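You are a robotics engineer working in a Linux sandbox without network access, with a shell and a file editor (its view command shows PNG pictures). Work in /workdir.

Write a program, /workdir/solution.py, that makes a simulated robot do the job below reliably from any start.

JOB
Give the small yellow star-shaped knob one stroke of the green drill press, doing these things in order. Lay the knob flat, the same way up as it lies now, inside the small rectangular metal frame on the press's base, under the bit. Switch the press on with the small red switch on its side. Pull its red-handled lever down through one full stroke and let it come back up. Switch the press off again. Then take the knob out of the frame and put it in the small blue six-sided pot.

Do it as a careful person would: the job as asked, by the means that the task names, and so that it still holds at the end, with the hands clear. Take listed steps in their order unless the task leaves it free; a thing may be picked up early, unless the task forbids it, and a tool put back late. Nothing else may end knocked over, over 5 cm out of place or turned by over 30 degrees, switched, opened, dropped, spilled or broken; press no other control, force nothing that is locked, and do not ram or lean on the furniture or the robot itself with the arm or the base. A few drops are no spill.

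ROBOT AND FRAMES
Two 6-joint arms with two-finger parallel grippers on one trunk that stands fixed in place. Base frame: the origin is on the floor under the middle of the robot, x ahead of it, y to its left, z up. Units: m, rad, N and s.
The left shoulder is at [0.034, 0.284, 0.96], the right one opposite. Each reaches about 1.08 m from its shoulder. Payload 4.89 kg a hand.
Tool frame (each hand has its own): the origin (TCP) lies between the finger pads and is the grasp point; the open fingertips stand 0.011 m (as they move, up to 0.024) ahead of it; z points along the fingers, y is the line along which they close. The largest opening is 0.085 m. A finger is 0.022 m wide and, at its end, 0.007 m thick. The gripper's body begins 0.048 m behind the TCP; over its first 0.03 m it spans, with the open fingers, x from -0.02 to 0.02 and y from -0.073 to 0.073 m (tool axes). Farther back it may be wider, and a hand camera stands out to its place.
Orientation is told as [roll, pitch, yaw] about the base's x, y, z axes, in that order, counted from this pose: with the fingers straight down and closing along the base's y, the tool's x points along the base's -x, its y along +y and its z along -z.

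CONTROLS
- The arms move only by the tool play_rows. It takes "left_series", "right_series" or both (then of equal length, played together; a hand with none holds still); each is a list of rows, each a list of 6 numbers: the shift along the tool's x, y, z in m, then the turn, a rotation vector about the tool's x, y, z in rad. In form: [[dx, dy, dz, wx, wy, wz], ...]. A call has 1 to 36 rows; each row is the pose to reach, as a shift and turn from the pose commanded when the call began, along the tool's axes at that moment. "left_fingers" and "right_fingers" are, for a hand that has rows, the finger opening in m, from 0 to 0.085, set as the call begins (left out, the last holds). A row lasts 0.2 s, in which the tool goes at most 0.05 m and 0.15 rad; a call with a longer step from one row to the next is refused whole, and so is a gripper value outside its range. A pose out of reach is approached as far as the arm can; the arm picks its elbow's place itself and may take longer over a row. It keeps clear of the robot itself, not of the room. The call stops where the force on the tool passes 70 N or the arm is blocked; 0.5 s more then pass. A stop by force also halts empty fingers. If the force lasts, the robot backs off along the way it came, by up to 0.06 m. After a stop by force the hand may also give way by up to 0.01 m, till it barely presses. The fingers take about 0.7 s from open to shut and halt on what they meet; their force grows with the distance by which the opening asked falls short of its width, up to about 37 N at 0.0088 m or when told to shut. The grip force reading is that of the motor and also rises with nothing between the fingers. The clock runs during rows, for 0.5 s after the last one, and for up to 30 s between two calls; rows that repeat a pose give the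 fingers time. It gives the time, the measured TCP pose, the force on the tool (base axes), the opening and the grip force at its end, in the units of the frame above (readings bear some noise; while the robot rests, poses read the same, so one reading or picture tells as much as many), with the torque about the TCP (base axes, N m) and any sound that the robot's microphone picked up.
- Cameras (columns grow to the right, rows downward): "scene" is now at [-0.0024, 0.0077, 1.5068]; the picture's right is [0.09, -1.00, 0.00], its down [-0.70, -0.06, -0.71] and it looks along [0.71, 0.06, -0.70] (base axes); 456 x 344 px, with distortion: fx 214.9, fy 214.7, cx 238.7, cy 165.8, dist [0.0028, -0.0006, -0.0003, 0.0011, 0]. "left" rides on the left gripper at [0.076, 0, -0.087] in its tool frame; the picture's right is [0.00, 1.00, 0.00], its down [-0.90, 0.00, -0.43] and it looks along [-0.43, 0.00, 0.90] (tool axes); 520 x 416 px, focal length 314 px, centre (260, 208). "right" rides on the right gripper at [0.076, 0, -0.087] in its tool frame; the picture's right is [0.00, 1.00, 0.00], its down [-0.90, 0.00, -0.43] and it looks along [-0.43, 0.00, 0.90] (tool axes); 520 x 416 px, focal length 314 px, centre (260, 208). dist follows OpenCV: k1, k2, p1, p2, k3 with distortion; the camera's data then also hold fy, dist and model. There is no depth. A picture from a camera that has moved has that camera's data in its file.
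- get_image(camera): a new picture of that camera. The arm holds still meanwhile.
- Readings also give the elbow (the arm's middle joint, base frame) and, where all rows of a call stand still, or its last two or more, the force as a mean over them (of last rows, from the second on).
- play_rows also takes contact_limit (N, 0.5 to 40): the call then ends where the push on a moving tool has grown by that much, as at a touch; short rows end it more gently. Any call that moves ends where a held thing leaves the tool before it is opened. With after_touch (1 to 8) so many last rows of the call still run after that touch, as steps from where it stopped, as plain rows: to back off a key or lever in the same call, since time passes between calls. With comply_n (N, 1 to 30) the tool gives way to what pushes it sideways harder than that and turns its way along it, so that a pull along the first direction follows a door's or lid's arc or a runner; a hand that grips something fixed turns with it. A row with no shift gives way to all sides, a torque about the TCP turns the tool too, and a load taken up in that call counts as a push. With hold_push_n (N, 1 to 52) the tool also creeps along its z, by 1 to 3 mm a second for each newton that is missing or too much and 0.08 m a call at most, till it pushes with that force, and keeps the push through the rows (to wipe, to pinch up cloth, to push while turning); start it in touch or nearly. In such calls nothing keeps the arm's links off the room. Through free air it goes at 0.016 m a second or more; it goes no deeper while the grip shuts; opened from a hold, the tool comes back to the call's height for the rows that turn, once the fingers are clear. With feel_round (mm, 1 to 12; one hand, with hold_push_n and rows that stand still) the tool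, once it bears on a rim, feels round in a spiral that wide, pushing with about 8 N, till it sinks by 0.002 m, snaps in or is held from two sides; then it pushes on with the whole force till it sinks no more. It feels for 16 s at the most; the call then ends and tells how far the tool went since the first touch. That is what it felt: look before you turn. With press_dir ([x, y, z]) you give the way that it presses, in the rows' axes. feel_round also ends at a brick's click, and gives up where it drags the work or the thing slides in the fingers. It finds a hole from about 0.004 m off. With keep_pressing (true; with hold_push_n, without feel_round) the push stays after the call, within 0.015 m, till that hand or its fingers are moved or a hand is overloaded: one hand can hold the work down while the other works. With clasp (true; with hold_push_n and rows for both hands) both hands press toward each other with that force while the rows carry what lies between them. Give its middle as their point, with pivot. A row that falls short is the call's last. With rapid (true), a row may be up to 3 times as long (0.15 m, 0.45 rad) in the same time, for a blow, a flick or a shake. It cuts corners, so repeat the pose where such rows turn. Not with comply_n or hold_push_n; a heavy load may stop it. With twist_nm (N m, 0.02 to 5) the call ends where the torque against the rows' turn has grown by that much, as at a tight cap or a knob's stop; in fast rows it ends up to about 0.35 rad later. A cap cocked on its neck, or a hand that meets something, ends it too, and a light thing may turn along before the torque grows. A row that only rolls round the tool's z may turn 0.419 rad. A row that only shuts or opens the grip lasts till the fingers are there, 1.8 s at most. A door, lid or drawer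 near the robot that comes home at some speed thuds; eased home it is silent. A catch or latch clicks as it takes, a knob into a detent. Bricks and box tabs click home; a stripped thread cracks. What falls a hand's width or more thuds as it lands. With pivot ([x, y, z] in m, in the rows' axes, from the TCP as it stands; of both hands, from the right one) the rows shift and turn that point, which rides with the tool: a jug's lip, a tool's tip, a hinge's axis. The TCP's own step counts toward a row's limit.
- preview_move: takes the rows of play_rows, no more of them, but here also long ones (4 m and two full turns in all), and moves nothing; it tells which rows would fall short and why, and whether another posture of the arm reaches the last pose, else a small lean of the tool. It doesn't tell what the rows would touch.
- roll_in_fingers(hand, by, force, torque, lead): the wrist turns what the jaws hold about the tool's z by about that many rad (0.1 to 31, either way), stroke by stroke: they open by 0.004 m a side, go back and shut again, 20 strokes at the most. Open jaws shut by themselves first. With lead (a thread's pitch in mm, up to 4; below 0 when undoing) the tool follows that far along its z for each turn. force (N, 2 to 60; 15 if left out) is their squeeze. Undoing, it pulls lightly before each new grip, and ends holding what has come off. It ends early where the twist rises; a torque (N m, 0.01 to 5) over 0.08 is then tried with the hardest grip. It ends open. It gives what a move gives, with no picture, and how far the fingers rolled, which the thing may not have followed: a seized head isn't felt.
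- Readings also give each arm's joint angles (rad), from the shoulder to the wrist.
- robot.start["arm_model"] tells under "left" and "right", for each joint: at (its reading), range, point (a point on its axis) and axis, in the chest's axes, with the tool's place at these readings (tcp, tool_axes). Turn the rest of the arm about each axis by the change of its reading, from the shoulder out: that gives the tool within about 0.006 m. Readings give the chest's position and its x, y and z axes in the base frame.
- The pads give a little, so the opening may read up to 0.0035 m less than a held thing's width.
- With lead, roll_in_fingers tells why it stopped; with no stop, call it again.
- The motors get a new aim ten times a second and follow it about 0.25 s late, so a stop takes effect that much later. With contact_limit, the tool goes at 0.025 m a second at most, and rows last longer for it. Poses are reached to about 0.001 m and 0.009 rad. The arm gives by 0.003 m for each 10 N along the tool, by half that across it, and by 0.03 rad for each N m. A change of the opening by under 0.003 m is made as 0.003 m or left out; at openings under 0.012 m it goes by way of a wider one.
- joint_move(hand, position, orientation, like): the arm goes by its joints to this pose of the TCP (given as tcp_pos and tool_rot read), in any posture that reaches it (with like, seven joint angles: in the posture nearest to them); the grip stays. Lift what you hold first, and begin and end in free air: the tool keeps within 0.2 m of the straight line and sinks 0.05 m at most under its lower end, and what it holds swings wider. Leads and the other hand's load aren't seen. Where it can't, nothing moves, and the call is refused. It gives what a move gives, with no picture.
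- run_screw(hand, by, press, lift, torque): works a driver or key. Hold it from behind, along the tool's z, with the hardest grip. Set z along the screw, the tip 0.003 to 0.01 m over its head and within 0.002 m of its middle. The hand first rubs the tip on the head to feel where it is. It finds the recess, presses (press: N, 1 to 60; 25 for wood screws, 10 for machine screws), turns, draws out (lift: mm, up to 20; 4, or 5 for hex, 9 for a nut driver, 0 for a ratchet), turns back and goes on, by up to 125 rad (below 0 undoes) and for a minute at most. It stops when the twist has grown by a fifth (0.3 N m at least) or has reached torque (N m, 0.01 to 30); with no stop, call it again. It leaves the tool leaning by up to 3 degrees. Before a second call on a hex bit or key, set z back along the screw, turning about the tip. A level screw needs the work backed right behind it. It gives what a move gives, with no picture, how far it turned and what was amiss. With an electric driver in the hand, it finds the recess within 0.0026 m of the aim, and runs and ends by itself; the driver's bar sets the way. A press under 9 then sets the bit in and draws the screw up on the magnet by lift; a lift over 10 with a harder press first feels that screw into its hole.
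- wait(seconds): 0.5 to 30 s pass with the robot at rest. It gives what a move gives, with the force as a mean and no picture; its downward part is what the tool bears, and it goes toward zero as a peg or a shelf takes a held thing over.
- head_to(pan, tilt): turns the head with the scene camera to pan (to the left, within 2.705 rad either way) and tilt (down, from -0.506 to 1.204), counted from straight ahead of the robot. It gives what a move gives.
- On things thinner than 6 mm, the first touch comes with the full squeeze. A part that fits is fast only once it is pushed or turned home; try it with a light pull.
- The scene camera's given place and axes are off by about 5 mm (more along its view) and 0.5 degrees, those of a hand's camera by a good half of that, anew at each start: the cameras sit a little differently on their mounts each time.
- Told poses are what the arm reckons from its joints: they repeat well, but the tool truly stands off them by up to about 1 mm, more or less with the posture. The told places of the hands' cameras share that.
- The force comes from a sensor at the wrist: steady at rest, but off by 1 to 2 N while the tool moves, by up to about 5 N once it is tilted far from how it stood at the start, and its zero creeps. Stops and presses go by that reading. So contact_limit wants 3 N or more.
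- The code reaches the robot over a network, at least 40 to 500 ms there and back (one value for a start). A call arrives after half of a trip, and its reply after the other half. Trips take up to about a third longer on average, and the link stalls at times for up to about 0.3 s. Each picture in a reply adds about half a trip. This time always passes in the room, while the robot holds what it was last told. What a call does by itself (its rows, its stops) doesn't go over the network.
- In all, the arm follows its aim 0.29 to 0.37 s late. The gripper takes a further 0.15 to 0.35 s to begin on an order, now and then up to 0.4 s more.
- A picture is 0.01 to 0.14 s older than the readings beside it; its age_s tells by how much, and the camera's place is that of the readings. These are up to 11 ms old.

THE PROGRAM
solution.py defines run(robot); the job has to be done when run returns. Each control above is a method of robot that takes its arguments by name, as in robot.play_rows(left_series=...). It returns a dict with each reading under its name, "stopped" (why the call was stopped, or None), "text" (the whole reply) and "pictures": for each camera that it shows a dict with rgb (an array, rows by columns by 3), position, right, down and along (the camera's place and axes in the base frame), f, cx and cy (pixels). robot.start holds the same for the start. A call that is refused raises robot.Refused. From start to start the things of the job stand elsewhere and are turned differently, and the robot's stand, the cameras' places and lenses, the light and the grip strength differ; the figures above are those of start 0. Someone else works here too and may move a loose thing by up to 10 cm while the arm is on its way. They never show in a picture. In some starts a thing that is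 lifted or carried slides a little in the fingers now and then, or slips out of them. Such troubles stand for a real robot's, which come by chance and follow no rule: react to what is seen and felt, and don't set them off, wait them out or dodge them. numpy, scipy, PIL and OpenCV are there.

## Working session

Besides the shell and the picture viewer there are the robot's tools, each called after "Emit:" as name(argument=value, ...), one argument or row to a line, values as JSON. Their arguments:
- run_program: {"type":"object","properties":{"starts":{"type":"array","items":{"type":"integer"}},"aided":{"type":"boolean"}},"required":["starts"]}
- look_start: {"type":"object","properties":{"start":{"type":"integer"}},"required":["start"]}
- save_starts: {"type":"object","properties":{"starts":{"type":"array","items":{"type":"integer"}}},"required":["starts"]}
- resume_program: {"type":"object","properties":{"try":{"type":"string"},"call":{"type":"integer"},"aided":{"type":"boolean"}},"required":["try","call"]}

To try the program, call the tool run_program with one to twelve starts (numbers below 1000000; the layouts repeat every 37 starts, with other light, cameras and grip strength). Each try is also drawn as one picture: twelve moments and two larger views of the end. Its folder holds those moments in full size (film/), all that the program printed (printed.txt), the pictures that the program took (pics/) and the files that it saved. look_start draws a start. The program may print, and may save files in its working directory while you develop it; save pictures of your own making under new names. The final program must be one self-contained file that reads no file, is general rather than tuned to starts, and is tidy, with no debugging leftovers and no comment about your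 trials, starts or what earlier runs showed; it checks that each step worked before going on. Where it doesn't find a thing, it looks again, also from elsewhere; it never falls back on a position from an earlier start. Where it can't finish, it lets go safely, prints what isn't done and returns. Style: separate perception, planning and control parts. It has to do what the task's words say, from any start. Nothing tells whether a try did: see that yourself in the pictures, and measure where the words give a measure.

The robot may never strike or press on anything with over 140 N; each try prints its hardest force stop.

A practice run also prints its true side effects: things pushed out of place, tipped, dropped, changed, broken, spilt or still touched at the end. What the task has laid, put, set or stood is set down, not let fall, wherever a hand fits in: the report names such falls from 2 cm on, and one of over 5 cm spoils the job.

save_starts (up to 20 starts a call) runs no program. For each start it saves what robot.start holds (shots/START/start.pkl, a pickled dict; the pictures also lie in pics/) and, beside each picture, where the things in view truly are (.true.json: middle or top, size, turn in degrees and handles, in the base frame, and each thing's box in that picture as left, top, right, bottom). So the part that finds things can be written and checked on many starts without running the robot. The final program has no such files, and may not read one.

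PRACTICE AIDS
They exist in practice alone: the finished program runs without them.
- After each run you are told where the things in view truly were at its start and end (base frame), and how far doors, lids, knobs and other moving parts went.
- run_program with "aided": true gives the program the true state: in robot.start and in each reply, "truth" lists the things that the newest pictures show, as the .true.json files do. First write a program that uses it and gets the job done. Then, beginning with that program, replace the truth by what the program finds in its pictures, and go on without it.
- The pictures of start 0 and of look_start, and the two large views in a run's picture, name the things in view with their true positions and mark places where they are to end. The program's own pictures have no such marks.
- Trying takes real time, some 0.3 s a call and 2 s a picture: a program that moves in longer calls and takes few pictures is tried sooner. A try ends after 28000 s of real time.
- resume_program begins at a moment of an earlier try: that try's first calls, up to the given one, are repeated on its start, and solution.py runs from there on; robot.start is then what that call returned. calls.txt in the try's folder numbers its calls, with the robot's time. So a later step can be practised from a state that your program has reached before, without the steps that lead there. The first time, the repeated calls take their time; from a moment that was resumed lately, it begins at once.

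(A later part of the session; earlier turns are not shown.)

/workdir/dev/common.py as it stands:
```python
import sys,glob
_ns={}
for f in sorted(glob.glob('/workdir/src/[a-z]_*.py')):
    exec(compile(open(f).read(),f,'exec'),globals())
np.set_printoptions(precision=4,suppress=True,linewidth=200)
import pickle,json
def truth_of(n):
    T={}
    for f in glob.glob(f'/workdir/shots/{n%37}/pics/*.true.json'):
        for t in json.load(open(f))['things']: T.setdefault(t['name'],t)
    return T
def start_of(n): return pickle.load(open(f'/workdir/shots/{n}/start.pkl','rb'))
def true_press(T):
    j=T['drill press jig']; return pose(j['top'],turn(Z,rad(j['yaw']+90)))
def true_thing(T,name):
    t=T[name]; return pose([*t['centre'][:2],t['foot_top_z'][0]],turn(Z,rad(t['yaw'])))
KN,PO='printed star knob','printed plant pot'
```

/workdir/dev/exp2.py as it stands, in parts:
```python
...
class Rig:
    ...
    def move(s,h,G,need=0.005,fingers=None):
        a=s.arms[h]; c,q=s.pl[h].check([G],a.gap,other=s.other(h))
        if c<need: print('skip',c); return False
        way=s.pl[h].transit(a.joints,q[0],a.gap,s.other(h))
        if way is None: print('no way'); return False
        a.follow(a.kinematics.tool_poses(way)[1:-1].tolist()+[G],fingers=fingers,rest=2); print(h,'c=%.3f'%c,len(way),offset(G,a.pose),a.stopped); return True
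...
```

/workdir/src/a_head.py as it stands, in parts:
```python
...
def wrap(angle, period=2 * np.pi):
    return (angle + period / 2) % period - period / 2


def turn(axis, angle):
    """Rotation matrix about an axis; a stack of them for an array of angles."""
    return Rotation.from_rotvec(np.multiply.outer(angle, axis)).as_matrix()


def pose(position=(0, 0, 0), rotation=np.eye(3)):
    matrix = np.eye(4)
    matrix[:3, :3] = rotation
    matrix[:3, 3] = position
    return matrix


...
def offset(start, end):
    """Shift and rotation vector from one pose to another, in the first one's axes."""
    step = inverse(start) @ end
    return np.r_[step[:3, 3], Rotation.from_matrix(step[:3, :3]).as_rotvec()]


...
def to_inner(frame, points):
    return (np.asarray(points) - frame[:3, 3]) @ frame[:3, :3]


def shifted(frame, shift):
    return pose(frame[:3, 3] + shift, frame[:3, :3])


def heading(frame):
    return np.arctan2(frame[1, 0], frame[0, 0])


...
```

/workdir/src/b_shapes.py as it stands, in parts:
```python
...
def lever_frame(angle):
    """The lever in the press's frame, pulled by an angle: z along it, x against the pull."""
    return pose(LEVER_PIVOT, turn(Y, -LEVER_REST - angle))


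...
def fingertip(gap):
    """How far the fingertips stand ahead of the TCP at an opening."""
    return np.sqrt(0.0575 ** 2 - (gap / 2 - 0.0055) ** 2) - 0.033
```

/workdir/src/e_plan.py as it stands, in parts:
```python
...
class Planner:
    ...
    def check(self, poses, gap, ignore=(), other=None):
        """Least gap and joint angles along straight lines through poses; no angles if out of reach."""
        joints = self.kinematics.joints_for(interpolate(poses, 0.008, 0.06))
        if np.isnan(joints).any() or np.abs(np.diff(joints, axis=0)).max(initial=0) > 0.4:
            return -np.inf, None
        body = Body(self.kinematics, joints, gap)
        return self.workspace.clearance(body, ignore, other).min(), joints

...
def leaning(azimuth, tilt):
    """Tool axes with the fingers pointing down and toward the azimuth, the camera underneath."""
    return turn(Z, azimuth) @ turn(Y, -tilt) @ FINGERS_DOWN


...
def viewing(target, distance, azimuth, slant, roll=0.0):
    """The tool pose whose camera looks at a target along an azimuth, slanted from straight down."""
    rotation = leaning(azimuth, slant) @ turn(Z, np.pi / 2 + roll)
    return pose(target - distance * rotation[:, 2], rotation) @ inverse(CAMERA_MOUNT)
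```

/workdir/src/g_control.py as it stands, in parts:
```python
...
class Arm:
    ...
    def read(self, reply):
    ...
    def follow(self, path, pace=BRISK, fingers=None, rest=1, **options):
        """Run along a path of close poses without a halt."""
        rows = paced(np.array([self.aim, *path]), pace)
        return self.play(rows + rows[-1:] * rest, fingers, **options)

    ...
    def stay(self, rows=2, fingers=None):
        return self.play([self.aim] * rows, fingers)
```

```bash
cd /workdir; cat > solution.py <<'EOF'
import sys; sys.path.insert(0,'/workdir/dev')
from exp2 import *
def hub_grasp(az,tilt):
    R=leaning(az,tilt); return pose(Z*(STAR_HEIGHT+0.002)-R@[0.011,0,fingertip(0.016)],R)
def lever_pose(u,swing,lean):
    R=turn(Z,swing)@turn(X,-lean)@np.array([[0,1,0],[0,0,1],[1,0,0]])
    return lever_frame(u*LEVER_STROKE)@pose([0,0,0.195],R)@pose([0,0,0.008+0.008*u-fingertip(0.034)])
def run(robot):
    g=Rig(robot,35);P=g.P;R=g.arms['right'];L=g.arms['left']
    def tr(a,tag):
        T={t['name']:t for t in a.reply.get('truth',[])}
        print(tag,'stop',a.stopped,'off',offset(a.aim,a.pose)*1000,'F',a.force@P[:3,:3],'gap %.4f'%a.gap,'grip',a.reply[a.side+'_grip_force'],[l for l in a.reply['text'].split('\n') if not l.startswith(('left_','right_','chest','head','time','truth'))])
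    def pic(h,tag):
        r=g.pic(h,tag)
        for t in r['truth']:
            if t['name']==KN: print('      knob',to_inner(P,t['centre']),t['yaw'],t['tilt'],t['foot_top_z'])
            if t['name']==PO: print('      pot',to_inner(P,t['centre']),t['yaw'],t['tilt'])
            if 'now' in t: print('      ',t['name'],t['now'])
    g.move('left',pose([0.3,0.45,1.15],FINGERS_DOWN))
    K=true_thing(g.T,KN); k=K[:3,3]
    al=wrap(heading(K)-rad(18),rad(36)); print('alpha',al)
    G=shifted(hub_grasp(al,rad(45)),k)
    g.move('right',shifted(G@pose([0,0,-0.03]),0.02*Z),fingers=0.04); pic('right','pre')
    R.go(shifted(G,0.008*Z),G,pace=SLOW,contact_limit=6); tr(R,'at'); pic('right','at')
    R.stay(6,0.0); tr(R,'closed'); pic('right','closed')
    R.go(shifted(G,0.045*Z)); tr(R,'lift'); pic('right','lift')
    F=P@hub_grasp(0,rad(45))
    R.go(shifted(F,[-0.05,-0.1,0.025]),shifted(F,[-0.05,0,0.025])); tr(R,'hover'); pic('right','hover')
    R.go(shifted(F,[-0.02,0,0.01]),shifted(F,[0,0,0.009]),pace=SLOW,rest=2); tr(R,'over'); pic('right','over')
    R.go(shifted(F,[0,0,-0.004]),pace=(0.001,0.02),contact_limit=4); tr(R,'down'); print(to_inner(F,R.pose[:3,3]),R.pose[:3,3]-F[:3,3]); pic('right','down')
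    R.stay(4,0.03); tr(R,'open')
    R.go(shifted(F,[-0.005,0,0.008]),shifted(F,[-0.05,0,0.03])); pic('right','back')
    g.W.loose.pop('knob')
    g.move('right',P@viewing(np.zeros(3),0.2,0,rad(45))); pic('right','placed')
    g.move('right',pose([0.35,-0.45,1.15],FINGERS_DOWN))
    Rs=leaning(rad(-90),rad(70)); S=P@shifted(pose(SWITCH_OFF+[0,-0.004,0],Rs)@pose([0,0,-fingertip(0.016)]),Y*0.011*abs(Rs[1,0]))
    g.move('left',S@pose([0,0,-0.05]),fingers=0.017); pic('left','sw0')
    L.go(S,pace=SLOW,contact_limit=8); tr(L,'sw'); pic('left','sw1')
    for d in (4,7,10,13,16,18,20,22):
        L.go(shifted(S,-d/1000*X),pace=SLOW,rest=2); tr(L,'sw%d'%d)
        if abs(L.force[0])>45: break
    pic('left','sw2')
    L.go(shifted(S,-0.014*X),shifted(S,-0.014*X)@pose([0,0,-0.05])); tr(L,'swb'); pic('left','sw3')
    g.move('left',pose([0.3,0.45,1.15],FINGERS_DOWN))
    lp=lambda u:P@lever_pose(u,rad(-15+40*u),rad(60-40*u))
    print('lever check',g.pl['right'].check([lp(u) for u in np.linspace(0,1.05,12)],0.034,('handle','rod'))[0])
    g.move('right',lp(0)@pose([0,0,-0.06]),fingers=0.034); pic('right','lv0')
    R.go(lp(0),pace=SLOW,contact_limit=8); tr(R,'lv'); pic('right','lv1')
    u0=0
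    for u in (0.1,0.3,0.5,0.7,0.9,0.96,1.0,1.015,1.03,1.045,1.06):
        R.follow([lp(v) for v in np.linspace(u0,u,6)[1:]],pace=(0.012,0.08),rest=2); tr(R,'lv%.3f'%u); u0=u
        if u in(0.7,1.0): pic('scene','lv')
        if R.stopped or np.linalg.norm(R.force)>45: break
    pic('scene','lv'); pic('right','lv2')
    R.follow([lp(v) for v in np.linspace(u0,0,30)[1:]],pace=STEADY,rest=2); tr(R,'up')
    R.go(lp(0)@pose([0,0,-0.06])); pic('right','lv3')
    g.move('right',P@viewing(np.zeros(3),0.2,0,rad(45))); pic('right','drilled')
EOF
```

```text
(no output)
```

Emit:
run_program(
  starts=[35],
  aided=true,
)

```text
start 35: the program ran to its end; ended at 101 s after 51 calls; force stops 1, the hardest at 97 N; side effects: none; picture: runs/006_start35/film.png
truly, at the start (base frame, m): printed star knob middle [0.705, -0.163, 0.752], turned 1.0 degrees; drill press jig top [0.635, -0.03, 0.76], turned -90.0 degrees; drill press power switch middle [0.717, 0.009, 0.935], slid to 0.0 (shut 0.0, open 0.014); drill press lever middle [0.626, -0.079, 1.029], turned to -0.0 degrees (shut 0.0, open 78.0); printed plant pot middle [0.618, 0.105, 0.768], turned -22.0 degrees; drill press ram middle [0.637, -0.03, 0.943], slid to -0.0 (shut 0.0, open 0.055); disc sander disc middle [0.684, -0.43, 0.84], turned to 0.0 degrees (shut 0.0, open 360.0)
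truly, at the end (base frame, m): printed star knob middle [0.635, -0.03, 0.772], turned 19.0 degrees; drill press jig top [0.635, -0.03, 0.76], turned -90.0 degrees; drill press power switch middle [0.703, 0.009, 0.935], slid to 0.014 (shut 0.0, open 0.014); drill press lever middle [0.626, -0.079, 1.029], turned to -0.0 degrees (shut 0.0, open 78.0); printed plant pot middle [0.618, 0.105, 0.768], turned -22.0 degrees; drill press ram middle [0.637, -0.03, 0.943], slid to -0.0 (shut 0.0, open 0.055); drill press chuck middle [0.635, -0.03, 0.861], turned to 96567.9 degrees (shut 0.0, open 360.0); safety goggles middle [0.95, 0.07, 0.777], turned -70.0 degrees; drill press cord middle [0.963, -0.064, 0.757]; printed block middle [0.9, -0.25, 0.758], turned 0.0 degrees; drill press plug middle [1.105, -0.1, 0.88], turned -90.0 degrees
truly, parts that move: drill press power switch slides from 0 (shut) to 14 (open) mm: 0 at the start, 0 to 14 on the way, 14 at the end; drill press lever turns from 0 (shut) to 78 (open) degrees: -0 at the start, -0 to 59.2 on the way, -0 at the end; drill press ram slides from 0 (shut) to 55 (open) mm: -0 at the start, -0 to 41.4 on the way, -0 at the end; disc sander disc turns from 0 (shut) to 360 (open) degrees: 0 at the start, 0 to 0 on the way, 0 at the end; drill press chuck turns from 0 (shut) to 360 (open) degrees: 0 at the start, 0 to 96567.9 on the way, 96567.9 at the end
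: [1.222, -4.712]"]
lv0.500 stop None off [ 0.1616  1.3227  0.5684  5.7963 -0.4758  0.0515] F [-2.7  0.3  5.4] gap 0.0347 grip 0.7 ["right joints allow a turn about the tool's z of: [1.571, -4.538]"]
lv0.700 stop None off [0.0342 0.811  0.2987 4.4565 0.963  3.7569] F [-4.9  1.7  6.1] gap 0.0347 grip 1.1 ["right joints allow a turn about the tool's z of: [1.92, -4.189]"]
      knob [0.    0.    0.012] 18.0 0 [0.76, 0.784]
       drill press power switch 0.014
       drill press lever 53.0
      pot [-0.017  0.135  0.008] -22.0 0
       drill press ram 0.037
       drill press chuck 75222.8
       disc sander disc 0.0
lv0.900 stop stopped in row 7 (right hand): the force on the tool passed its limit at 97 N (the readings are from after the stop); the commanded pose is now the measured one off [0. 0. 0. 0. 0. 0.] F [-3.5  1.5  7.8] gap 0.0399 grip 2.1 ["right joints allow a turn about the tool's z of: [2.094, -3.84]", 'stops so far: 1, the hardest at 97 N', 'stopped in row 7 (right hand): the force on the tool passed its limit at 97 N (the readings are from after the stop); the commanded pose is now the measured one']
      knob [0.    0.    0.012] 18.0 0 [0.76, 0.784]
       drill press power switch 0.014
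       drill press lever 59.1
      pot [-0.017  0.135  0.008] -22.0 0
       drill press ram 0.0412
       drill press chuck 78347.9
       disc sander disc 0.0
   cam [-0.0001 -0.0013  0.0014 -0.0041  0.0077 -0.0076]
      knob [0.    0.    0.012] 18.0 0 [0.76, 0.784]
       drill press power switch 0.014
       drill press lever 59.0
      pot [-0.017  0.135  0.008] -22.0 0
       drill press ram 0.0412
       drill press chuck 78348.5
       disc sander disc 0.0
up stop None off [  1.7271  -1.0529  -0.8477 -10.2568  -4.2506 -10.3693] F [-1.7  0.4  2.2] gap 0.0423 grip 0.1 ["right joints allow a turn about the tool's z of: [0.873, -5.061]", 'stops so far: 1, the hardest at 97 N']
   cam [-0.0003 -0.0019  0.0001  0.0005  0.0022  0.0025]
      knob [0.    0.    0.012] 19.0 0 [0.76, 0.784]
       drill press power switch 0.014
       drill press lever -0.0
      pot [-0.017  0.135  0.008] -22.0 0
       drill press ram -0.0
       drill press chuck 94791.9
skip 0.0007042072486986017
   cam [-0.0004 -0.0019  0.0002  0.0005  0.0021  0.0025]
      knob [0.    0.    0.012] 19.0 0 [0.76, 0.784]
       drill press power switch 0.014
       drill press lever -0.0
      pot [-0.017  0.135  0.008] -22.0 0
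       drill press ram -0.0
       drill press chuck 95823.9
```

```bash
cd /workdir; cat runs/006_start35/printed.txt | grep -v "^   cam" | sed -e 's/"\(right\|left\) joints allow[^"]*"//' | cut -c1-330; ls runs/006_start35/*.pkl
```

```text
left c=0.023 31 [ 0.0003 -0.0007  0.0008  0.      0.      0.    ] None
alpha -0.296705972839036
right c=0.025 82 [ 0.      0.0001  0.0002 -0.0018  0.0024  0.0002] None
      knob [ 0.07  -0.133 -0.008] 1.0 0 [0.74, 0.764]
       drill press power switch 0.0
       drill press lever -0.0
      pot [-0.017  0.135  0.008] -22.0 0
       drill press chuck 0.0
       drill press ram -0.0
       disc sander disc 0.0
at stop None off [-0.2608 -0.4611 -0.0732 -1.7923  2.398   0.2106] F [-0.6  0.8  2.1] gap 0.0399 grip 0.0 []
      knob [ 0.07  -0.133 -0.008] 1.0 0 [0.74, 0.764]
       drill press power switch 0.0
       drill press lever -0.0
      pot [-0.017  0.135  0.008] -22.0 0
       drill press chuck 0.0
       drill press ram -0.0
       disc sander disc 0.0
closed stop None off [-0.2608 -0.4611 -0.0732 -1.7923  2.398   0.2106] F [-0.8  0.8  2. ] gap 0.0161 grip 44.8 []
      knob [ 0.07  -0.133 -0.008] 1.0 0 [0.74, 0.764]
       drill press power switch 0.0
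       drill press lever -0.0
      pot [-0.017  0.135  0.008] -22.0 0
       drill press chuck 0.0
       drill press ram -0.0
       disc sander disc 0.0
lift stop None off [ 0.0634 -0.2698  0.1683 -1.7923  2.398   0.2106] F [-0.6  0.3  1.9] gap 0.0161 grip 44.7 []
      knob [ 0.07  -0.133  0.037] 1.0 0 [0.785, 0.809]
       drill press power switch 0.0
       drill press lever -0.0
      pot [-0.017  0.135  0.008] -22.0 0
       drill press chuck 0.0
       drill press ram -0.0
       disc sander disc 0.0
hover stop None off [ 0.1813 -0.1    -0.091  -2.     -3.6018 -0.0036] F [-1.6  0.5  2.2] gap 0.0161 grip 44.7 []
      knob [-0.05   0.     0.037] 18.0 0 [0.785, 0.809]
       drill press power switch 0.0
       drill press lever -0.0
      pot [-0.017  0.135  0.008] -22.0 0
       drill press chuck 0.0
       drill press ram -0.0
       disc sander disc 0.0
over stop None off [-0.6673 -0.2     0.1919 -2.     -3.6018 -0.0036] F [-1.6  0.5  1.8] gap 0.0161 grip 45.1 []
      knob [0.    0.    0.021] 18.0 0 [0.769, 0.793]
       drill press power switch 0.0
       drill press lever -0.0
      pot [-0.017  0.135  0.008] -22.0 0
       drill press chuck 0.0
       drill press ram -0.0
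       disc sander disc 0.0
down stop stopped in row 14 (right hand): the force on the tool changed by as much as was asked; the commanded pose now lies on the row's line, as far along as the tool got off [0. 0. 0. 0. 0. 0.] F [-0.1  0.2  3.2] gap 0.0161 grip 45.3 [, "stopped in row 14 (right hand): the force on the tool changed by as much as was asked; th
[-0.0005 -0.0002 -0.0001] [ 0.0003 -0.0002  0.0004]
      knob [0.    0.    0.012] 18.0 0 [0.76, 0.784]
       drill press power switch 0.0
       drill press lever -0.0
      pot [-0.017  0.135  0.008] -22.0 0
       drill press chuck 0.0
       drill press ram -0.0
       disc sander disc 0.0
open stop None off [0. 0. 0. 0. 0. 0.] F [-0.6  0.3  2.4] gap 0.0304 grip 0.1 []
      knob [0.    0.    0.012] 18.0 0 [0.76, 0.784]
       drill press power switch 0.0
       drill press lever -0.0
      pot [-0.017  0.135  0.008] -22.0 0
       drill press chuck 0.0
       drill press ram -0.0
       disc sander disc 0.0
skip 0.0007042072486986017
      knob [0.    0.    0.012] 18.0 0 [0.76, 0.784]
       drill press power switch 0.0
       drill press lever -0.0
      pot [-0.017  0.135  0.008] -22.0 0
       drill press chuck 0.0
       drill press ram -0.0
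       disc sander disc 0.0
right c=0.050 49 [-0.0003  0.0008 -0.0015  0.      0.004   0.    ] None
left c=0.048 51 [ 0.0003  0.0001  0.001  -0.0011 -0.0023 -0.0037] None
      knob [0.    0.    0.012] 18.0 0 [0.76, 0.784]
       drill press power switch 0.0
       drill press lever -0.0
      pot [-0.017  0.135  0.008] -22.0 0
       drill press ram -0.0
       drill press chuck 0.0
sw stop None off [ 0.2848 -0.5     0.5651 -1.1494 -2.286  -3.6708] F [-2.7 -3.4  2.6] gap 0.0171 grip 0.0 []
      knob [0.    0.    0.012] 18.0 0 [0.76, 0.784]
       drill press power switch 0.0
       drill press lever -0.0
      pot [-0.017  0.135  0.008] -22.0 0
       drill press ram -0.0
       drill press chuck 0.0
sw4 stop None off [ 0.0969  0.3     0.4967 -1.1494 -2.286  -3.6708] F [-3.5 -3.3  2.4] gap 0.0171 grip 0.0 []
sw7 stop None off [ 0.2848  1.2     0.5651 -6.2663 -0.2725 -3.0071] F [ 1.6 -3.7  1.3] gap 0.0178 grip 2.2 []
sw10 stop None off [ 0.4472  2.3     0.4113 -6.5065  0.7321 -1.6414] F [ 4.9 -5.7  1.5] gap 0.0185 grip 3.7 []
sw13 stop None off [ 0.3788  2.3     0.5993 -6.3891 -2.2695 -2.3172] F [ 5.1 -6.1  2.9] gap 0.0185 grip 4.1 []
sw16 stop None off [ 0.413   2.      0.5053 -6.3891 -2.2695 -2.3172] F [ 4.8 -6.5  2.5] gap 0.0185 grip 4.2 []
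sw18 stop None off [ 0.5325  2.2     0.7617 -6.3891 -2.2695 -2.3172] F [ 4.7 -6.4  2.3] gap 0.0185 grip 4.4 []
sw20 stop None off [ 0.1566  2.2     0.6249 -6.5089 -2.2679 -1.6376] F [ 5.2 -6.3  1.9] gap 0.0185 grip 4.1 []
sw22 stop None off [ 0.5411  2.      0.4455 -7.5073 -0.2671 -1.6402] F [ 5.9 -6.2  1.3] gap 0.0185 grip 4.4 []
      knob [0.    0.    0.012] 18.0 0 [0.76, 0.784]
       drill press power switch 0.014
       drill press lever -0.0
      pot [-0.017  0.135  0.008] -22.0 0
       drill press ram -0.0
       drill press chuck 14622.8
swb stop None off [ 0.3508  0.3     0.6792 -0.0875 -1.2916 -4.0205] F [-3.4 -4.5  2.4] gap 0.0175 grip 0.1 []
      knob [0.    0.    0.012] 18.0 0 [0.76, 0.784]
       drill press power switch 0.014
       drill press lever -0.0
      pot [-0.017  0.135  0.008] -22.0 0
       drill press ram -0.0
       drill press chuck 21486.8
no way
lever check 0.012311200219355223
right c=0.035 33 [0.0008 0.0002 0.0005 0.0044 0.0008 0.0015] None
      knob [0.    0.    0.012] 18.0 0 [0.76, 0.784]
       drill press power switch 0.014
       drill press lever -0.0
      pot [-0.017  0.135  0.008] -22.0 0
       drill press ram -0.0
       drill press chuck 40254.8
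lv stop None off [0.5186 0.8143 0.3825 4.41   0.7975 1.4927] F [-2.8  0.1  2.2] gap 0.0343 grip 0.1 []
      knob [0.    0.    0.012] 18.0 0 [0.76, 0.784]
       drill press power switch 0.014
       drill press lever -0.0
      pot [-0.017  0.135  0.008] -22.0 0
       drill press ram -0.0
       drill press chuck 50286.8
lv0.100 stop None off [ 0.4235  0.9001  0.3778  2.8728 -3.9926  3.9157] F [-1.8  1.2  3.8] gap 0.0343 grip 0.3 []
lv0.300 stop None off [ 0.549   0.6226  0.4051  4.0287 -1.5005  6.7733] F [-2.  -0.3  4.9] gap 0.0347 grip 1.0 []
lv0.500 stop None off [ 0.1616  1.3227  0.5684  5.7963 -0.4758  0.0515] F [-2.7  0.3  5.4] gap 0.0347 grip 0.7 []
lv0.700 stop None off [0.0342 0.811  0.2987 4.4565 0.963  3.7569] F [-4.9  1.7  6.1] gap 0.0347 grip 1.1 []
      knob [0.    0.    0.012] 18.0 0 [0.76, 0.784]
       drill press power switch 0.014
       drill press lever 53.0
      pot [-0.017  0.135  0.008] -22.0 0
       drill press ram 0.037
       drill press chuck 75222.8
       disc sander disc 0.0
lv0.900 stop stopped in row 7 (right hand): the force on the tool passed its limit at 97 N (the readings are from after the stop); the commanded pose is now the measured one off [0. 0. 0. 0. 0. 0.] F [-3.5  1.5  7.8] gap 0.0399 grip 2.1 [, 'stops so far: 1, the hardest at 97 N', 'stopped in row 7 (right hand): the force on the t
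      knob [0.    0.    0.012] 18.0 0 [0.76, 0.784]
       drill press power switch 0.014
       drill press lever 59.1
      pot [-0.017  0.135  0.008] -22.0 0
       drill press ram 0.0412
       drill press chuck 78347.9
       disc sander disc 0.0
      knob [0.    0.    0.012] 18.0 0 [0.76, 0.784]
       drill press power switch 0.014
       drill press lever 59.0
      pot [-0.017  0.135  0.008] -22.0 0
       drill press ram 0.0412
       drill press chuck 78348.5
       disc sander disc 0.0
up stop None off [  1.7271  -1.0529  -0.8477 -10.2568  -4.2506 -10.3693] F [-1.7  0.4  2.2] gap 0.0423 grip 0.1 [, 'stops so far: 1, the hardest at 97 N']
      knob [0.    0.    0.012] 19.0 0 [0.76, 0.784]
       drill press power switch 0.014
       drill press lever -0.0
      pot [-0.017  0.135  0.008] -22.0 0
       drill press ram -0.0
       drill press chuck 94791.9
skip 0.0007042072486986017
      knob [0.    0.    0.012] 19.0 0 [0.76, 0.784]
       drill press power switch 0.014
       drill press lever -0.0
      pot [-0.017  0.135  0.008] -22.0 0
       drill press ram -0.0
       drill press chuck 95823.9
runs/006_start35/p01_right_pre.pkl
runs/006_start35/p02_right_at.pkl
runs/006_start35/p03_right_closed.pkl
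runs/006_start35/p04_right_lift.pkl
runs/006_start35/p05_right_hover.pkl
runs/006_start35/p06_right_over.pkl
runs/006_start35/p07_right_down.pkl
runs/006_start35/p08_right_back.pkl
runs/006_start35/p09_right_placed.pkl
runs/006_start35/p10_left_sw0.pkl
runs/006_start35/p11_left_sw1.pkl
runs/006_start35/p12_left_sw2.pkl
runs/006_start35/p13_left_sw3.pkl
runs/006_start35/p14_right_lv0.pkl
runs/006_start35/p15_right_lv1.pkl
runs/006_start35/p16_scene_lv.pkl
runs/006_start35/p17_scene_lv.pkl
runs/006_start35/p18_right_lv2.pkl
runs/006_start35/p19_right_lv3.pkl
runs/006_start35/p20_right_drilled.pkl
```

View /workdir/runs/006_start35/film.png

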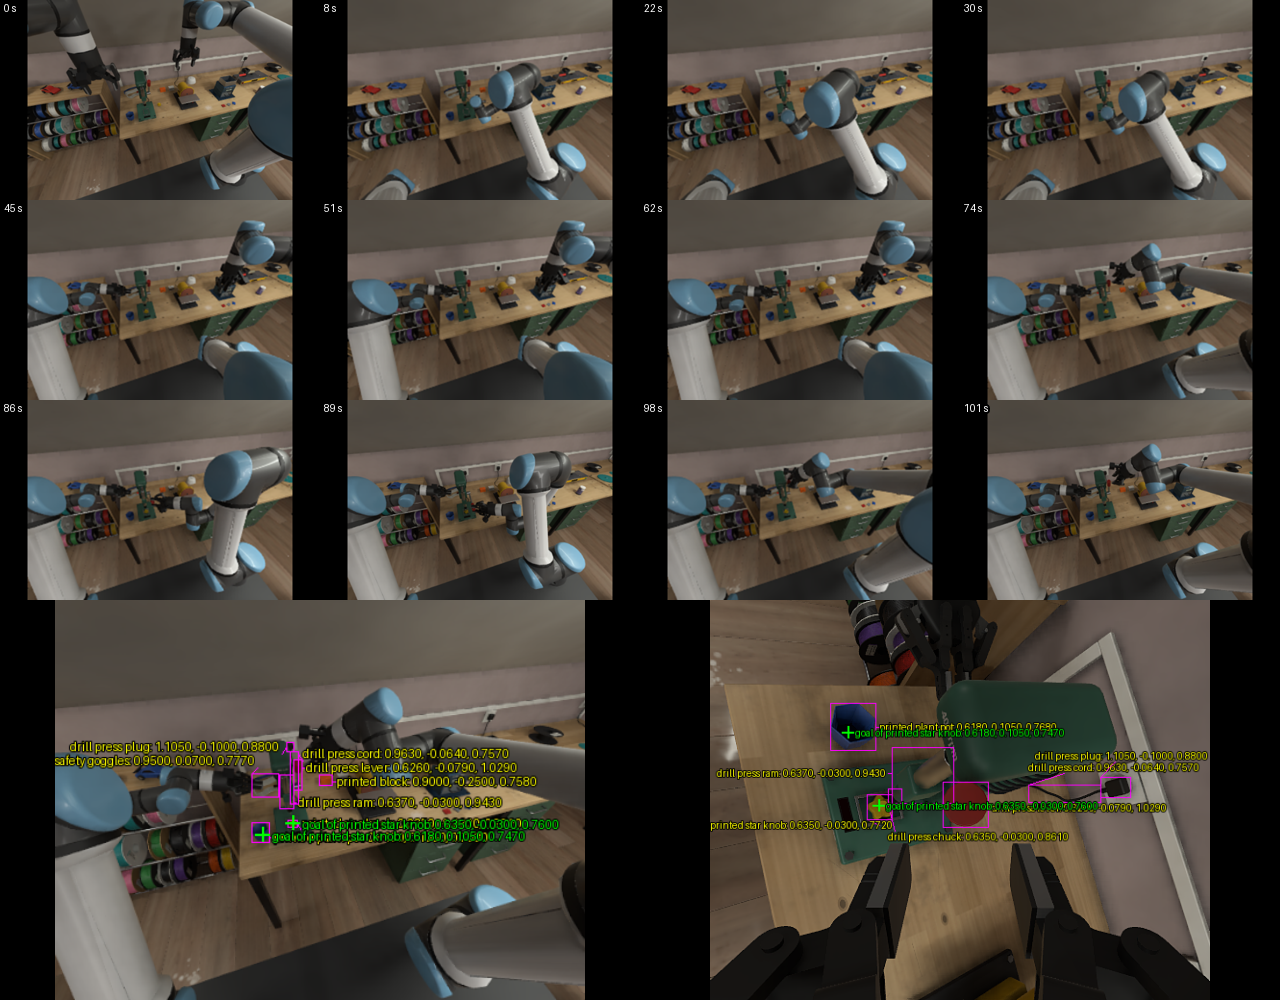

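```bash
cd /workdir; cat runs/006_start35/calls.txt | cut -c1-150 | tail -45; python3 -c "
import cv2,numpy as np,pickle,glob
fs=sorted(glob.glob('runs/006_start35/p*.pkl'))
ims=[pickle.load(open(fs[i-1],'rb'))['pic']['rgb'][...,::-1] for i in (1,3,5,6,7,8,11,12,13,15,18,19)]
ims=[(255*(i/255.)**0.7).astype(np.uint8) for i in ims]
cv2.imwrite('dev/m.png',np.vstack([np.hstack(ims[i:i+3]) for i in (0,3,6,9)]))"
```

```text
7 15.2 s get_image
8 17.4 s play_rows
9 17.6 s get_image
10 21.9 s play_rows
11 22.2 s get_image
12 26.2 s play_rows
13 26.4 s get_image
14 30.1 s play_rows
15 30.4 s get_image
16 32.7 s play_rows
17 35.3 s play_rows
18 35.6 s get_image
19 36.0 s get_image
20 40.3 s play_rows
21 44.9 s play_rows
22 45.1 s get_image
23 48.6 s play_rows
24 48.9 s get_image
25 50.8 s play_rows
26 52.6 s play_rows
27 54.4 s play_rows
28 56.2 s play_rows
29 58.0 s play_rows
30 59.8 s play_rows
31 61.6 s play_rows
32 63.3 s play_rows
33 63.6 s get_image
34 66.1 s play_rows
35 66.5 s get_image
36 74.0 s play_rows
37 74.3 s get_image
38 78.2 s play_rows
39 78.5 s get_image
40 80.8 s play_rows
41 83.4 s play_rows
42 86.0 s play_rows
43 88.6 s play_rows
44 88.8 s get_image
45 91.4 s play_rows
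46 91.7 s get_image
47 92.1 s get_image
48 97.8 s play_rows
49 100.0 s play_rows
50 100.4 s get_image
51 100.8 s get_image
```

View /workdir/dev/m.png

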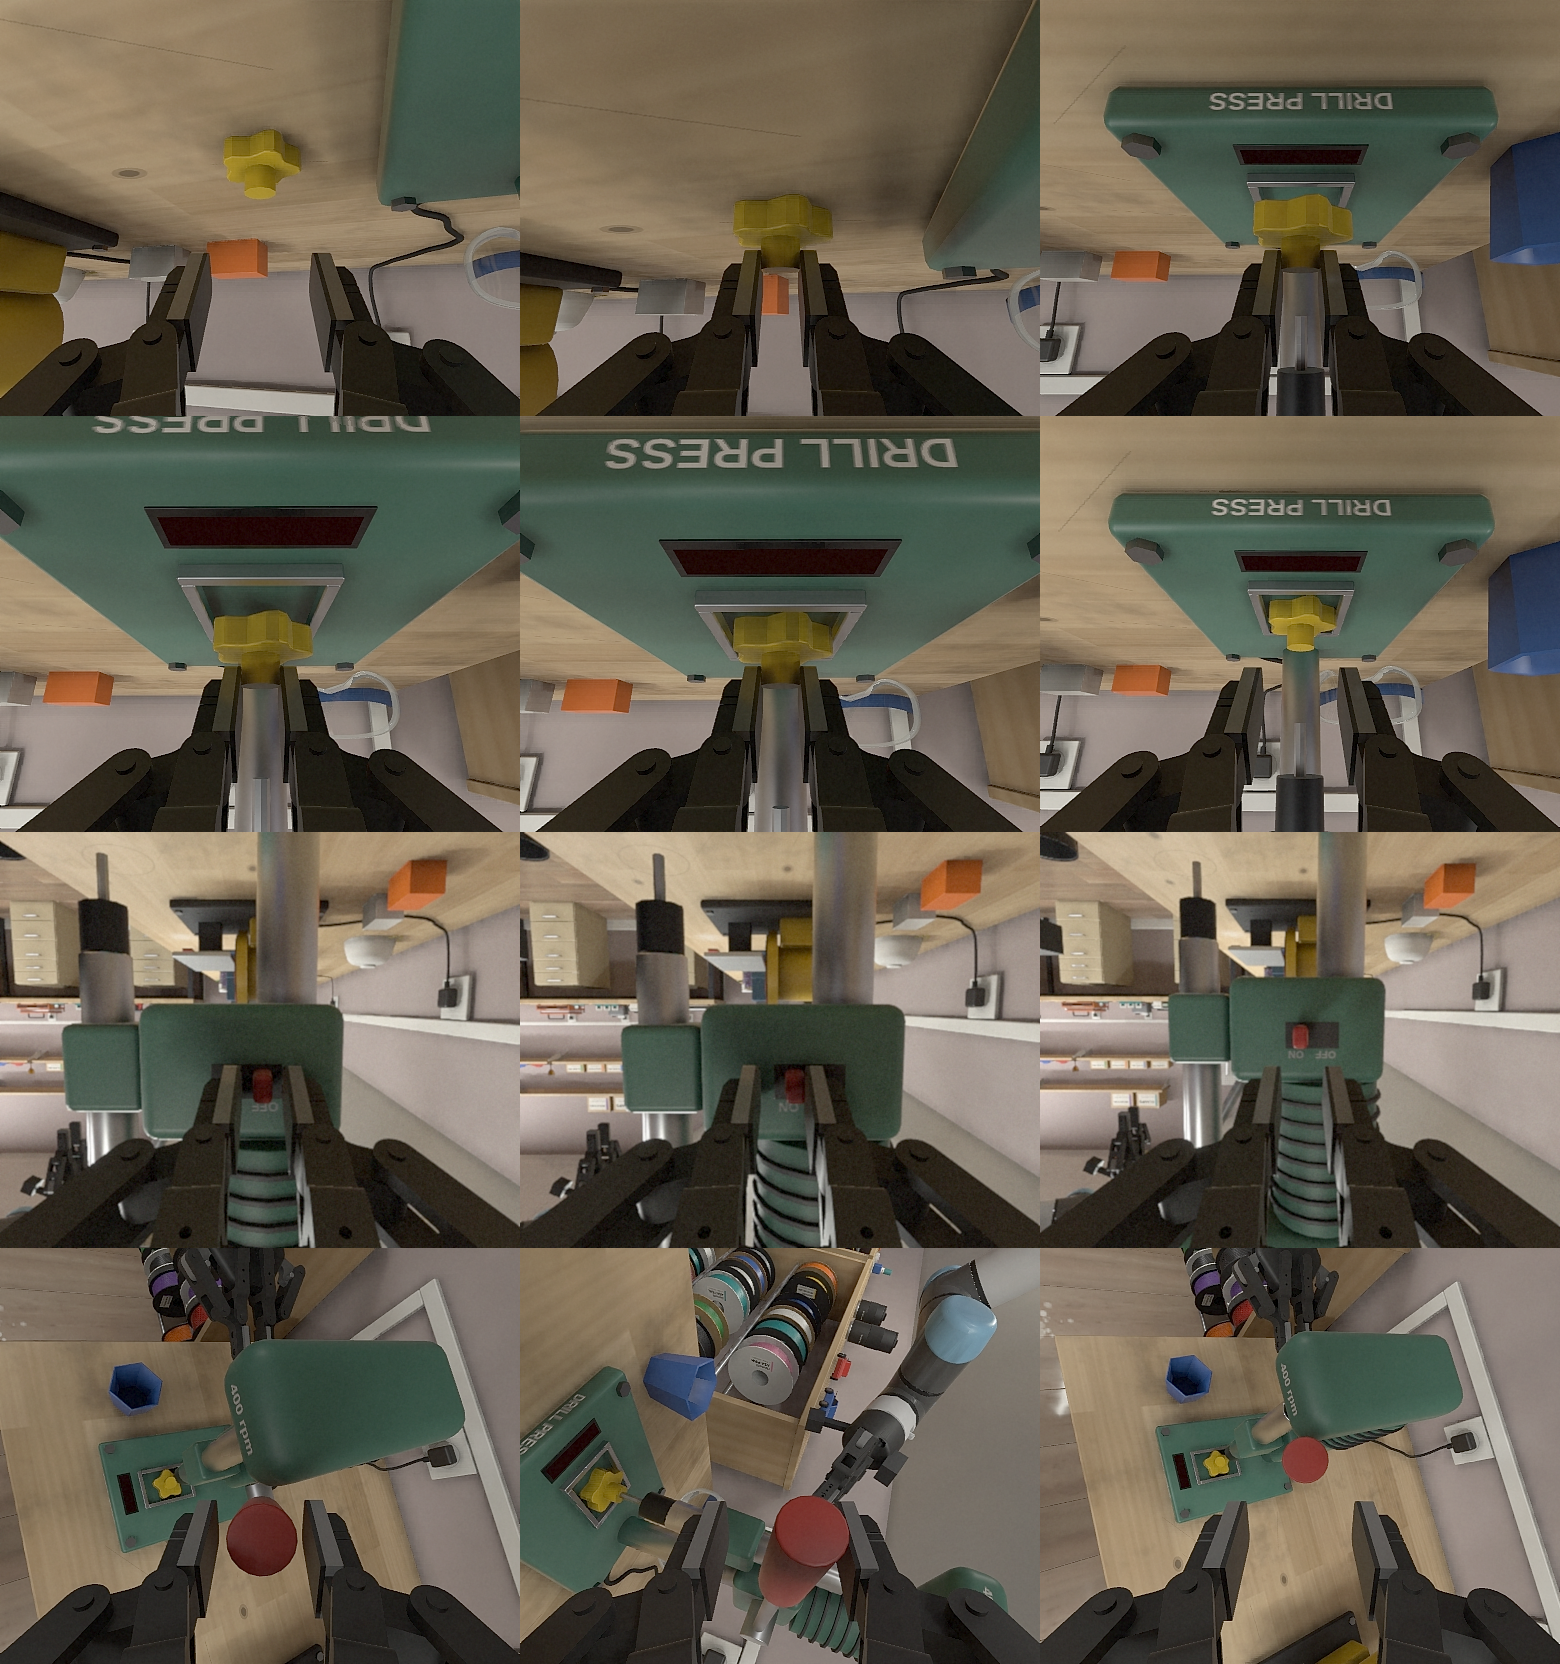

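```bash
cd /workdir; cat > solution.py <<'EOF'
import sys; sys.path.insert(0,'/workdir/dev')
from exp2 import *
def lever_pose(u,swing,lean):
    R=turn(Z,swing)@turn(X,-lean)@np.array([[0,1,0],[0,0,1],[1,0,0]])
    return lever_frame(u*LEVER_STROKE)@pose([0,0,0.195],R)@pose([0,0,0.008+0.008*u-fingertip(0.034)])
def run(robot):
    s0=start_of(35); r=robot.wait(seconds=0.5)
    class Rb:
        start={**s0,**r}
        play_rows=staticmethod(robot.play_rows); get_image=staticmethod(robot.get_image)
    g=Rig(Rb,35);P=g.P;R=g.arms['right'];L=g.arms['left']
    def tr(a,tag):
        print(tag,'stop',a.stopped,'off',offset(a.aim,a.pose)*1000,'F',a.force@P[:3,:3],'gap %.4f'%a.gap,'grip',a.reply[a.side+'_grip_force'],[l[:80] for l in a.reply['text'].split('\n') if not l.startswith(('left','right','chest','head','time','truth'))])
    def pic(h,tag):
        r=g.pic(h,tag)
        print('     ',[(t['name'][12:],t['now']) for t in r['truth'] if 'now' in t])
    lp=lambda u:P@lever_pose(u,rad(-15+40*u),rad(60-40*u))
    R.aim=lp(0.7)
    for d in (57,58,59,60,60.5,61,61.5,62,62.5,63,63.5,64):
        R.go(lp(d/78),pace=(0.002,0.04),rest=3); tr(R,'lv%.1f'%d)
        if d in(59,61,62,63): pic('right','lv')
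        if R.stopped or np.linalg.norm(R.force)>38: break
    for i in range(4):
        R.read(robot.wait(seconds=4)); tr(R,'wait'); pic('right','w')
    R.follow([lp(v) for v in np.linspace(d/78,0,30)[1:]],pace=STEADY,rest=2); tr(R,'up')
    R.go(lp(0)@pose([0,0,-0.06])); pic('right','lv3')
    g.move('right',P@viewing(np.zeros(3),0.19,0,rad(60))); pic('right','drilled')
    print(R.reply['text'])
EOF
```

```text
(no output)
```

Emit:
resume_program(
  try="006_start35",
  call=43,
  aided=true,
)

```text
start 35: the program ran to its end; ended at 151 s after 30 calls; force stops 0; side effects: none; picture: runs/007_start35/film.png
truly, at the start (base frame, m): printed star knob middle [0.705, -0.163, 0.752], turned 1.0 degrees; drill press jig top [0.635, -0.03, 0.76], turned -90.0 degrees; drill press power switch middle [0.717, 0.009, 0.935], slid to 0.0 (shut 0.0, open 0.014); drill press lever middle [0.626, -0.079, 1.029], turned to -0.0 degrees (shut 0.0, open 78.0); printed plant pot middle [0.618, 0.105, 0.768], turned -22.0 degrees; drill press ram middle [0.637, -0.03, 0.943], slid to -0.0 (shut 0.0, open 0.055); disc sander disc middle [0.684, -0.43, 0.84], turned to 0.0 degrees (shut 0.0, open 360.0)
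truly, at the end (base frame, m): printed star knob middle [0.635, -0.03, 0.772], turned 19.0 degrees; drill press jig top [0.635, -0.03, 0.76], turned -90.0 degrees; drill press power switch middle [0.703, 0.009, 0.935], slid to 0.014 (shut 0.0, open 0.014); drill press lever middle [0.626, -0.079, 1.029], turned to -0.0 degrees (shut 0.0, open 78.0); printed plant pot middle [0.618, 0.105, 0.768], turned -22.0 degrees; drill press chuck middle [0.635, -0.03, 0.861], turned to 139977.7 degrees (shut 0.0, open 360.0); drill press ram middle [0.637, -0.03, 0.943], slid to -0.0 (shut 0.0, open 0.055); safety goggles middle [0.95, 0.07, 0.777], turned -70.0 degrees; drill press cord middle [0.963, -0.064, 0.757]; printed block middle [0.9, -0.25, 0.758], turned 0.0 degrees; disc sander disc middle [0.684, -0.43, 0.84], turned to 0.0 degrees (shut 0.0, open 360.0); drill press plug middle [1.105, -0.1, 0.88], turned -90.0 degrees
truly, parts that move: drill press power switch slides from 0 (shut) to 14 (open) mm: 0 at the start, 0 to 14 on the way, 14 at the end; drill press lever turns from 0 (shut) to 78 (open) degrees: -0 at the start, -0 to 59.6 on the way, -0 at the end; drill press ram slides from 0 (shut) to 55 (open) mm: -0 at the start, -0 to 41.6 on the way, -0 at the end; disc sander disc turns from 0 (shut) to 360 (open) degrees: 0 at the start, 0 to 0 on the way, 0 at the end; drill press chuck turns from 0 (shut) to 360 (open) degrees: 0 at the start, 0 to 139978 on the way, 139978 at the end
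 [ 0.6 -0.7 35. ] gap 0.0381 grip 15.4 []
wait stop None off [-2.0381  8.2758 -1.7896 -9.26    1.2074  8.8631] F [ 0.6 -1.  34.8] gap 0.0381 grip 15.5 []
   cam [ 0.0007 -0.0012  0.001  -0.0019  0.0021  0.0009]
      [('power switch', 0.014), ('lever', 59.6), ('ram', 0.0416), ('chuck', 109682.9), ('disc', 0.0)]
wait stop None off [-2.0381  8.2758 -1.7896 -9.26    1.2074  8.8631] F [ 0.5 -0.8 34.9] gap 0.0381 grip 15.5 []
   cam [ 0.0007 -0.0012  0.001  -0.0018  0.0021  0.001 ]
      [('power switch', 0.014), ('lever', 59.6), ('ram', 0.0416), ('chuck', 109683.2), ('disc', 0.0)]
wait stop None off [-2.0381  8.2758 -1.7896 -9.26    1.2074  8.8631] F [-0.2 -0.8 34.9] gap 0.0381 grip 15.2 []
   cam [ 0.0007 -0.0013  0.0009 -0.0019  0.0021  0.0009]
      [('power switch', 0.014), ('lever', 59.6), ('ram', 0.0416), ('chuck', 109683.6), ('disc', 0.0)]
wait stop None off [-2.0381  8.2758 -1.7896 -9.26    1.2074  8.8631] F [ 0.  -0.9 34.8] gap 0.0381 grip 15.1 []
   cam [ 0.0007 -0.0013  0.0009 -0.0019  0.0021  0.0009]
      [('power switch', 0.014), ('lever', 59.6), ('ram', 0.0416), ('chuck', 109684.0), ('disc', 0.0)]
up stop None off [ 0.9153  0.3657  1.1115  2.6864 -3.2453  3.7796] F [-1.8  0.7  2.5] gap 0.0343 grip 0.0 []
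   cam [ 0.0002 -0.0017  0.0002  0.0016  0.0001  0.0016]
      [('power switch', 0.014), ('lever', -0.0), ('ram', -0.0), ('chuck', 125865.7)]
right c=0.036 72 [-0.0001  0.     -0.      0.0037  0.0057  0.0025] None
   cam [ 0.0016 -0.0001  0.     -0.0023 -0.0011  0.0021]
      [('power switch', 0.014), ('lever', -0.0), ('chuck', 139377.7), ('ram', -0.0), ('disc', 0.0)]
time: 150.7
left_tcp_pos: [0.7028, 0.0783, 0.9601]
left_tool_rot: [-0.009, -1.223, -1.559]
left_contact_force: [-2.7, -4.3, 2.7]
left_mean force: [-2.83, -4.3, 2.83]
left_moment: [0.59, -0.16, 0.26]
left_finger_gap: 0.0171
left_grip_force: 0.0
left_joint angles: [-0.031, 0.611, 0.0, 1.677, 2.206, 0.349, -1.653]
left_elbow: [0.304, 0.4209, 1.3079]
right_tcp_pos: [0.5825, -0.03, 0.8265]
right_tool_rot: [-0.002, -0.597, -0.003]
right_contact_force: [-0.4, 0.6, 1.5]
right_mean force: [-0.33, 0.37, 1.49]
right_moment: [-0.03, 0.04, -0.05]
right_finger_gap: 0.0343
right_grip_force: 0.0
right_joint angles: [0.546, 0.602, 0.0, 1.986, 3.114, 1.871, 0.468]
right_elbow: [0.2621, -0.289, 1.3101]
right joints allow a turn about the tool's z of: [2.443, -3.491]
chest position: [0.0001, -0.0001, 0.96]
chest axes: [[1.0, 0.0, 0.0], [0.0, 1.0, 0.0], [0.0, 0.0, 1.0]]
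head pan, tilt: [-0.284, 0.749]
```

```bash
cd /workdir; grep -v "^   cam" runs/007_start35/printed.txt | head -24| cut -c1-250; python3 -c "
import cv2,numpy as np,pickle,glob
fs=sorted(glob.glob('runs/007_start35/p*.pkl'))
print(fs)
ims=[pickle.load(open(fs[i],'rb'))['pic']['rgb'][...,::-1] for i in (-3,-1)]
ims=[cv2.resize((255*(i/255.)**0.7).astype(np.uint8),None,fx=1.6,fy=1.6,interpolation=cv2.INTER_CUBIC) for i in ims]
cv2.imwrite('dev/m.png',np.hstack(ims))"
```

```text
lv57.0 stop None off [0.0254 0.7936 0.1177 1.7823 4.4757 6.8345] F [-4.4  2.4  5.9] gap 0.0347 grip 1.1 []
lv58.0 stop None off [-0.027   0.833   0.1731  2.1796 -0.2839  4.3607] F [-3.8  1.7  6. ] gap 0.0347 grip 1.4 []
lv59.0 stop None off [-0.0159  1.0338  0.0178  4.6924  1.1341  1.4009] F [-3.4  0.9  6. ] gap 0.0347 grip 0.7 []
      [('power switch', 0.014), ('lever', 57.3), ('ram', 0.04), ('chuck', 95382.8), ('disc', 0.0)]
lv60.0 stop None off [ 0.1385  0.876   0.012   1.4413 -0.9497  4.4605] F [-3.7  2.   5.9] gap 0.0347 grip 1.1 []
lv60.5 stop None off [-0.104   0.6733 -0.3068  8.3668 -3.7317  2.83  ] F [-4.1  1.8  6.1] gap 0.0347 grip 1.4 []
lv61.0 stop None off [-0.0449  1.3201  0.1139  3.2017  1.1846  3.3828] F [-4.2  1.3  7. ] gap 0.0347 grip 1.7 []
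      [('power switch', 0.014), ('lever', 59.2), ('ram', 0.0413), ('chuck', 108774.9), ('disc', 0.0)]
lv61.5 stop None off [-0.0725  2.0219 -0.0377  0.5889 -3.9486  8.4986] F [-2.9  1.6 10.6] gap 0.0353 grip 3.6 []
lv62.0 stop None off [-0.421   3.2611 -0.3274  2.1985  0.7909  8.0755] F [-2.6  1.6 14.3] gap 0.0357 grip 5.7 []
      [('power switch', 0.014), ('lever', 59.5), ('ram', 0.0415), ('chuck', 109681.5), ('disc', 0.0)]
lv62.5 stop None off [-0.8065  4.3685 -0.6862 -4.8133 -2.8671 10.7487] F [-2.5  1.7 18.7] gap 0.0364 grip 8.0 []
lv63.0 stop None off [-1.199   5.4683 -1.0538 -6.0874 -1.2097  5.9328] F [-1.2  2.1 25.7] gap 0.0367 grip 11.0 []
      [('power switch', 0.014), ('lever', 59.6), ('ram', 0.0416), ('chuck', 109682.1), ('disc', 0.0)]
lv63.5 stop None off [-1.6753  6.9956 -1.3089 -8.5044  2.3728  8.8745] F [ 1.   2.1 30.6] gap 0.0374 grip 13.2 []
lv64.0 stop None off [-2.0381  8.2758 -1.7896 -9.26    1.2074  8.8631] F [ 0.6 -0.7 35. ] gap 0.0381 grip 15.4 []
wait stop None off [-2.0381  8.2758 -1.7896 -9.26    1.2074  8.8631] F [ 0.6 -1.  34.8] gap 0.0381 grip 15.5 []
      [('power switch', 0.014), ('lever', 59.6), ('ram', 0.0416), ('chuck', 109682.9), ('disc', 0.0)]
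wait stop None off [-2.0381  8.2758 -1.7896 -9.26    1.2074  8.8631] F [ 0.5 -0.8 34.9] gap 0.0381 grip 15.5 []
      [('power switch', 0.014), ('lever', 59.6), ('ram', 0.0416), ('chuck', 109683.2), ('disc', 0.0)]
wait stop None off [-2.0381  8.2758 -1.7896 -9.26    1.2074  8.8631] F [-0.2 -0.8 34.9] gap 0.0381 grip 15.2 []
      [('power switch', 0.014), ('lever', 59.6), ('ram', 0.0416), ('chuck', 109683.6), ('disc', 0.0)]
wait stop None off [-2.0381  8.2758 -1.7896 -9.26    1.2074  8.8631] F [ 0.  -0.9 34.8] gap 0.0381 grip 15.1 []
      [('power switch', 0.014), ('lever', 59.6), ('ram', 0.0416), ('chuck', 109684.0), ('disc', 0.0)]
['runs/007_start35/p01_right_lv.pkl', 'runs/007_start35/p02_right_lv.pkl', 'runs/007_start35/p03_right_lv.pkl', 'runs/007_start35/p04_right_lv.pkl', 'runs/007_start35/p05_right_w.pkl', 'runs/007_start35/p06_right_w.pkl', 'runs/007_start35/p07_right_w.pkl', 'runs/007_start35/p08_right_w.pkl', 'runs/007_start35/p09_right_lv3.pkl', 'runs/007_start35/p10_right_drilled.pkl']
```

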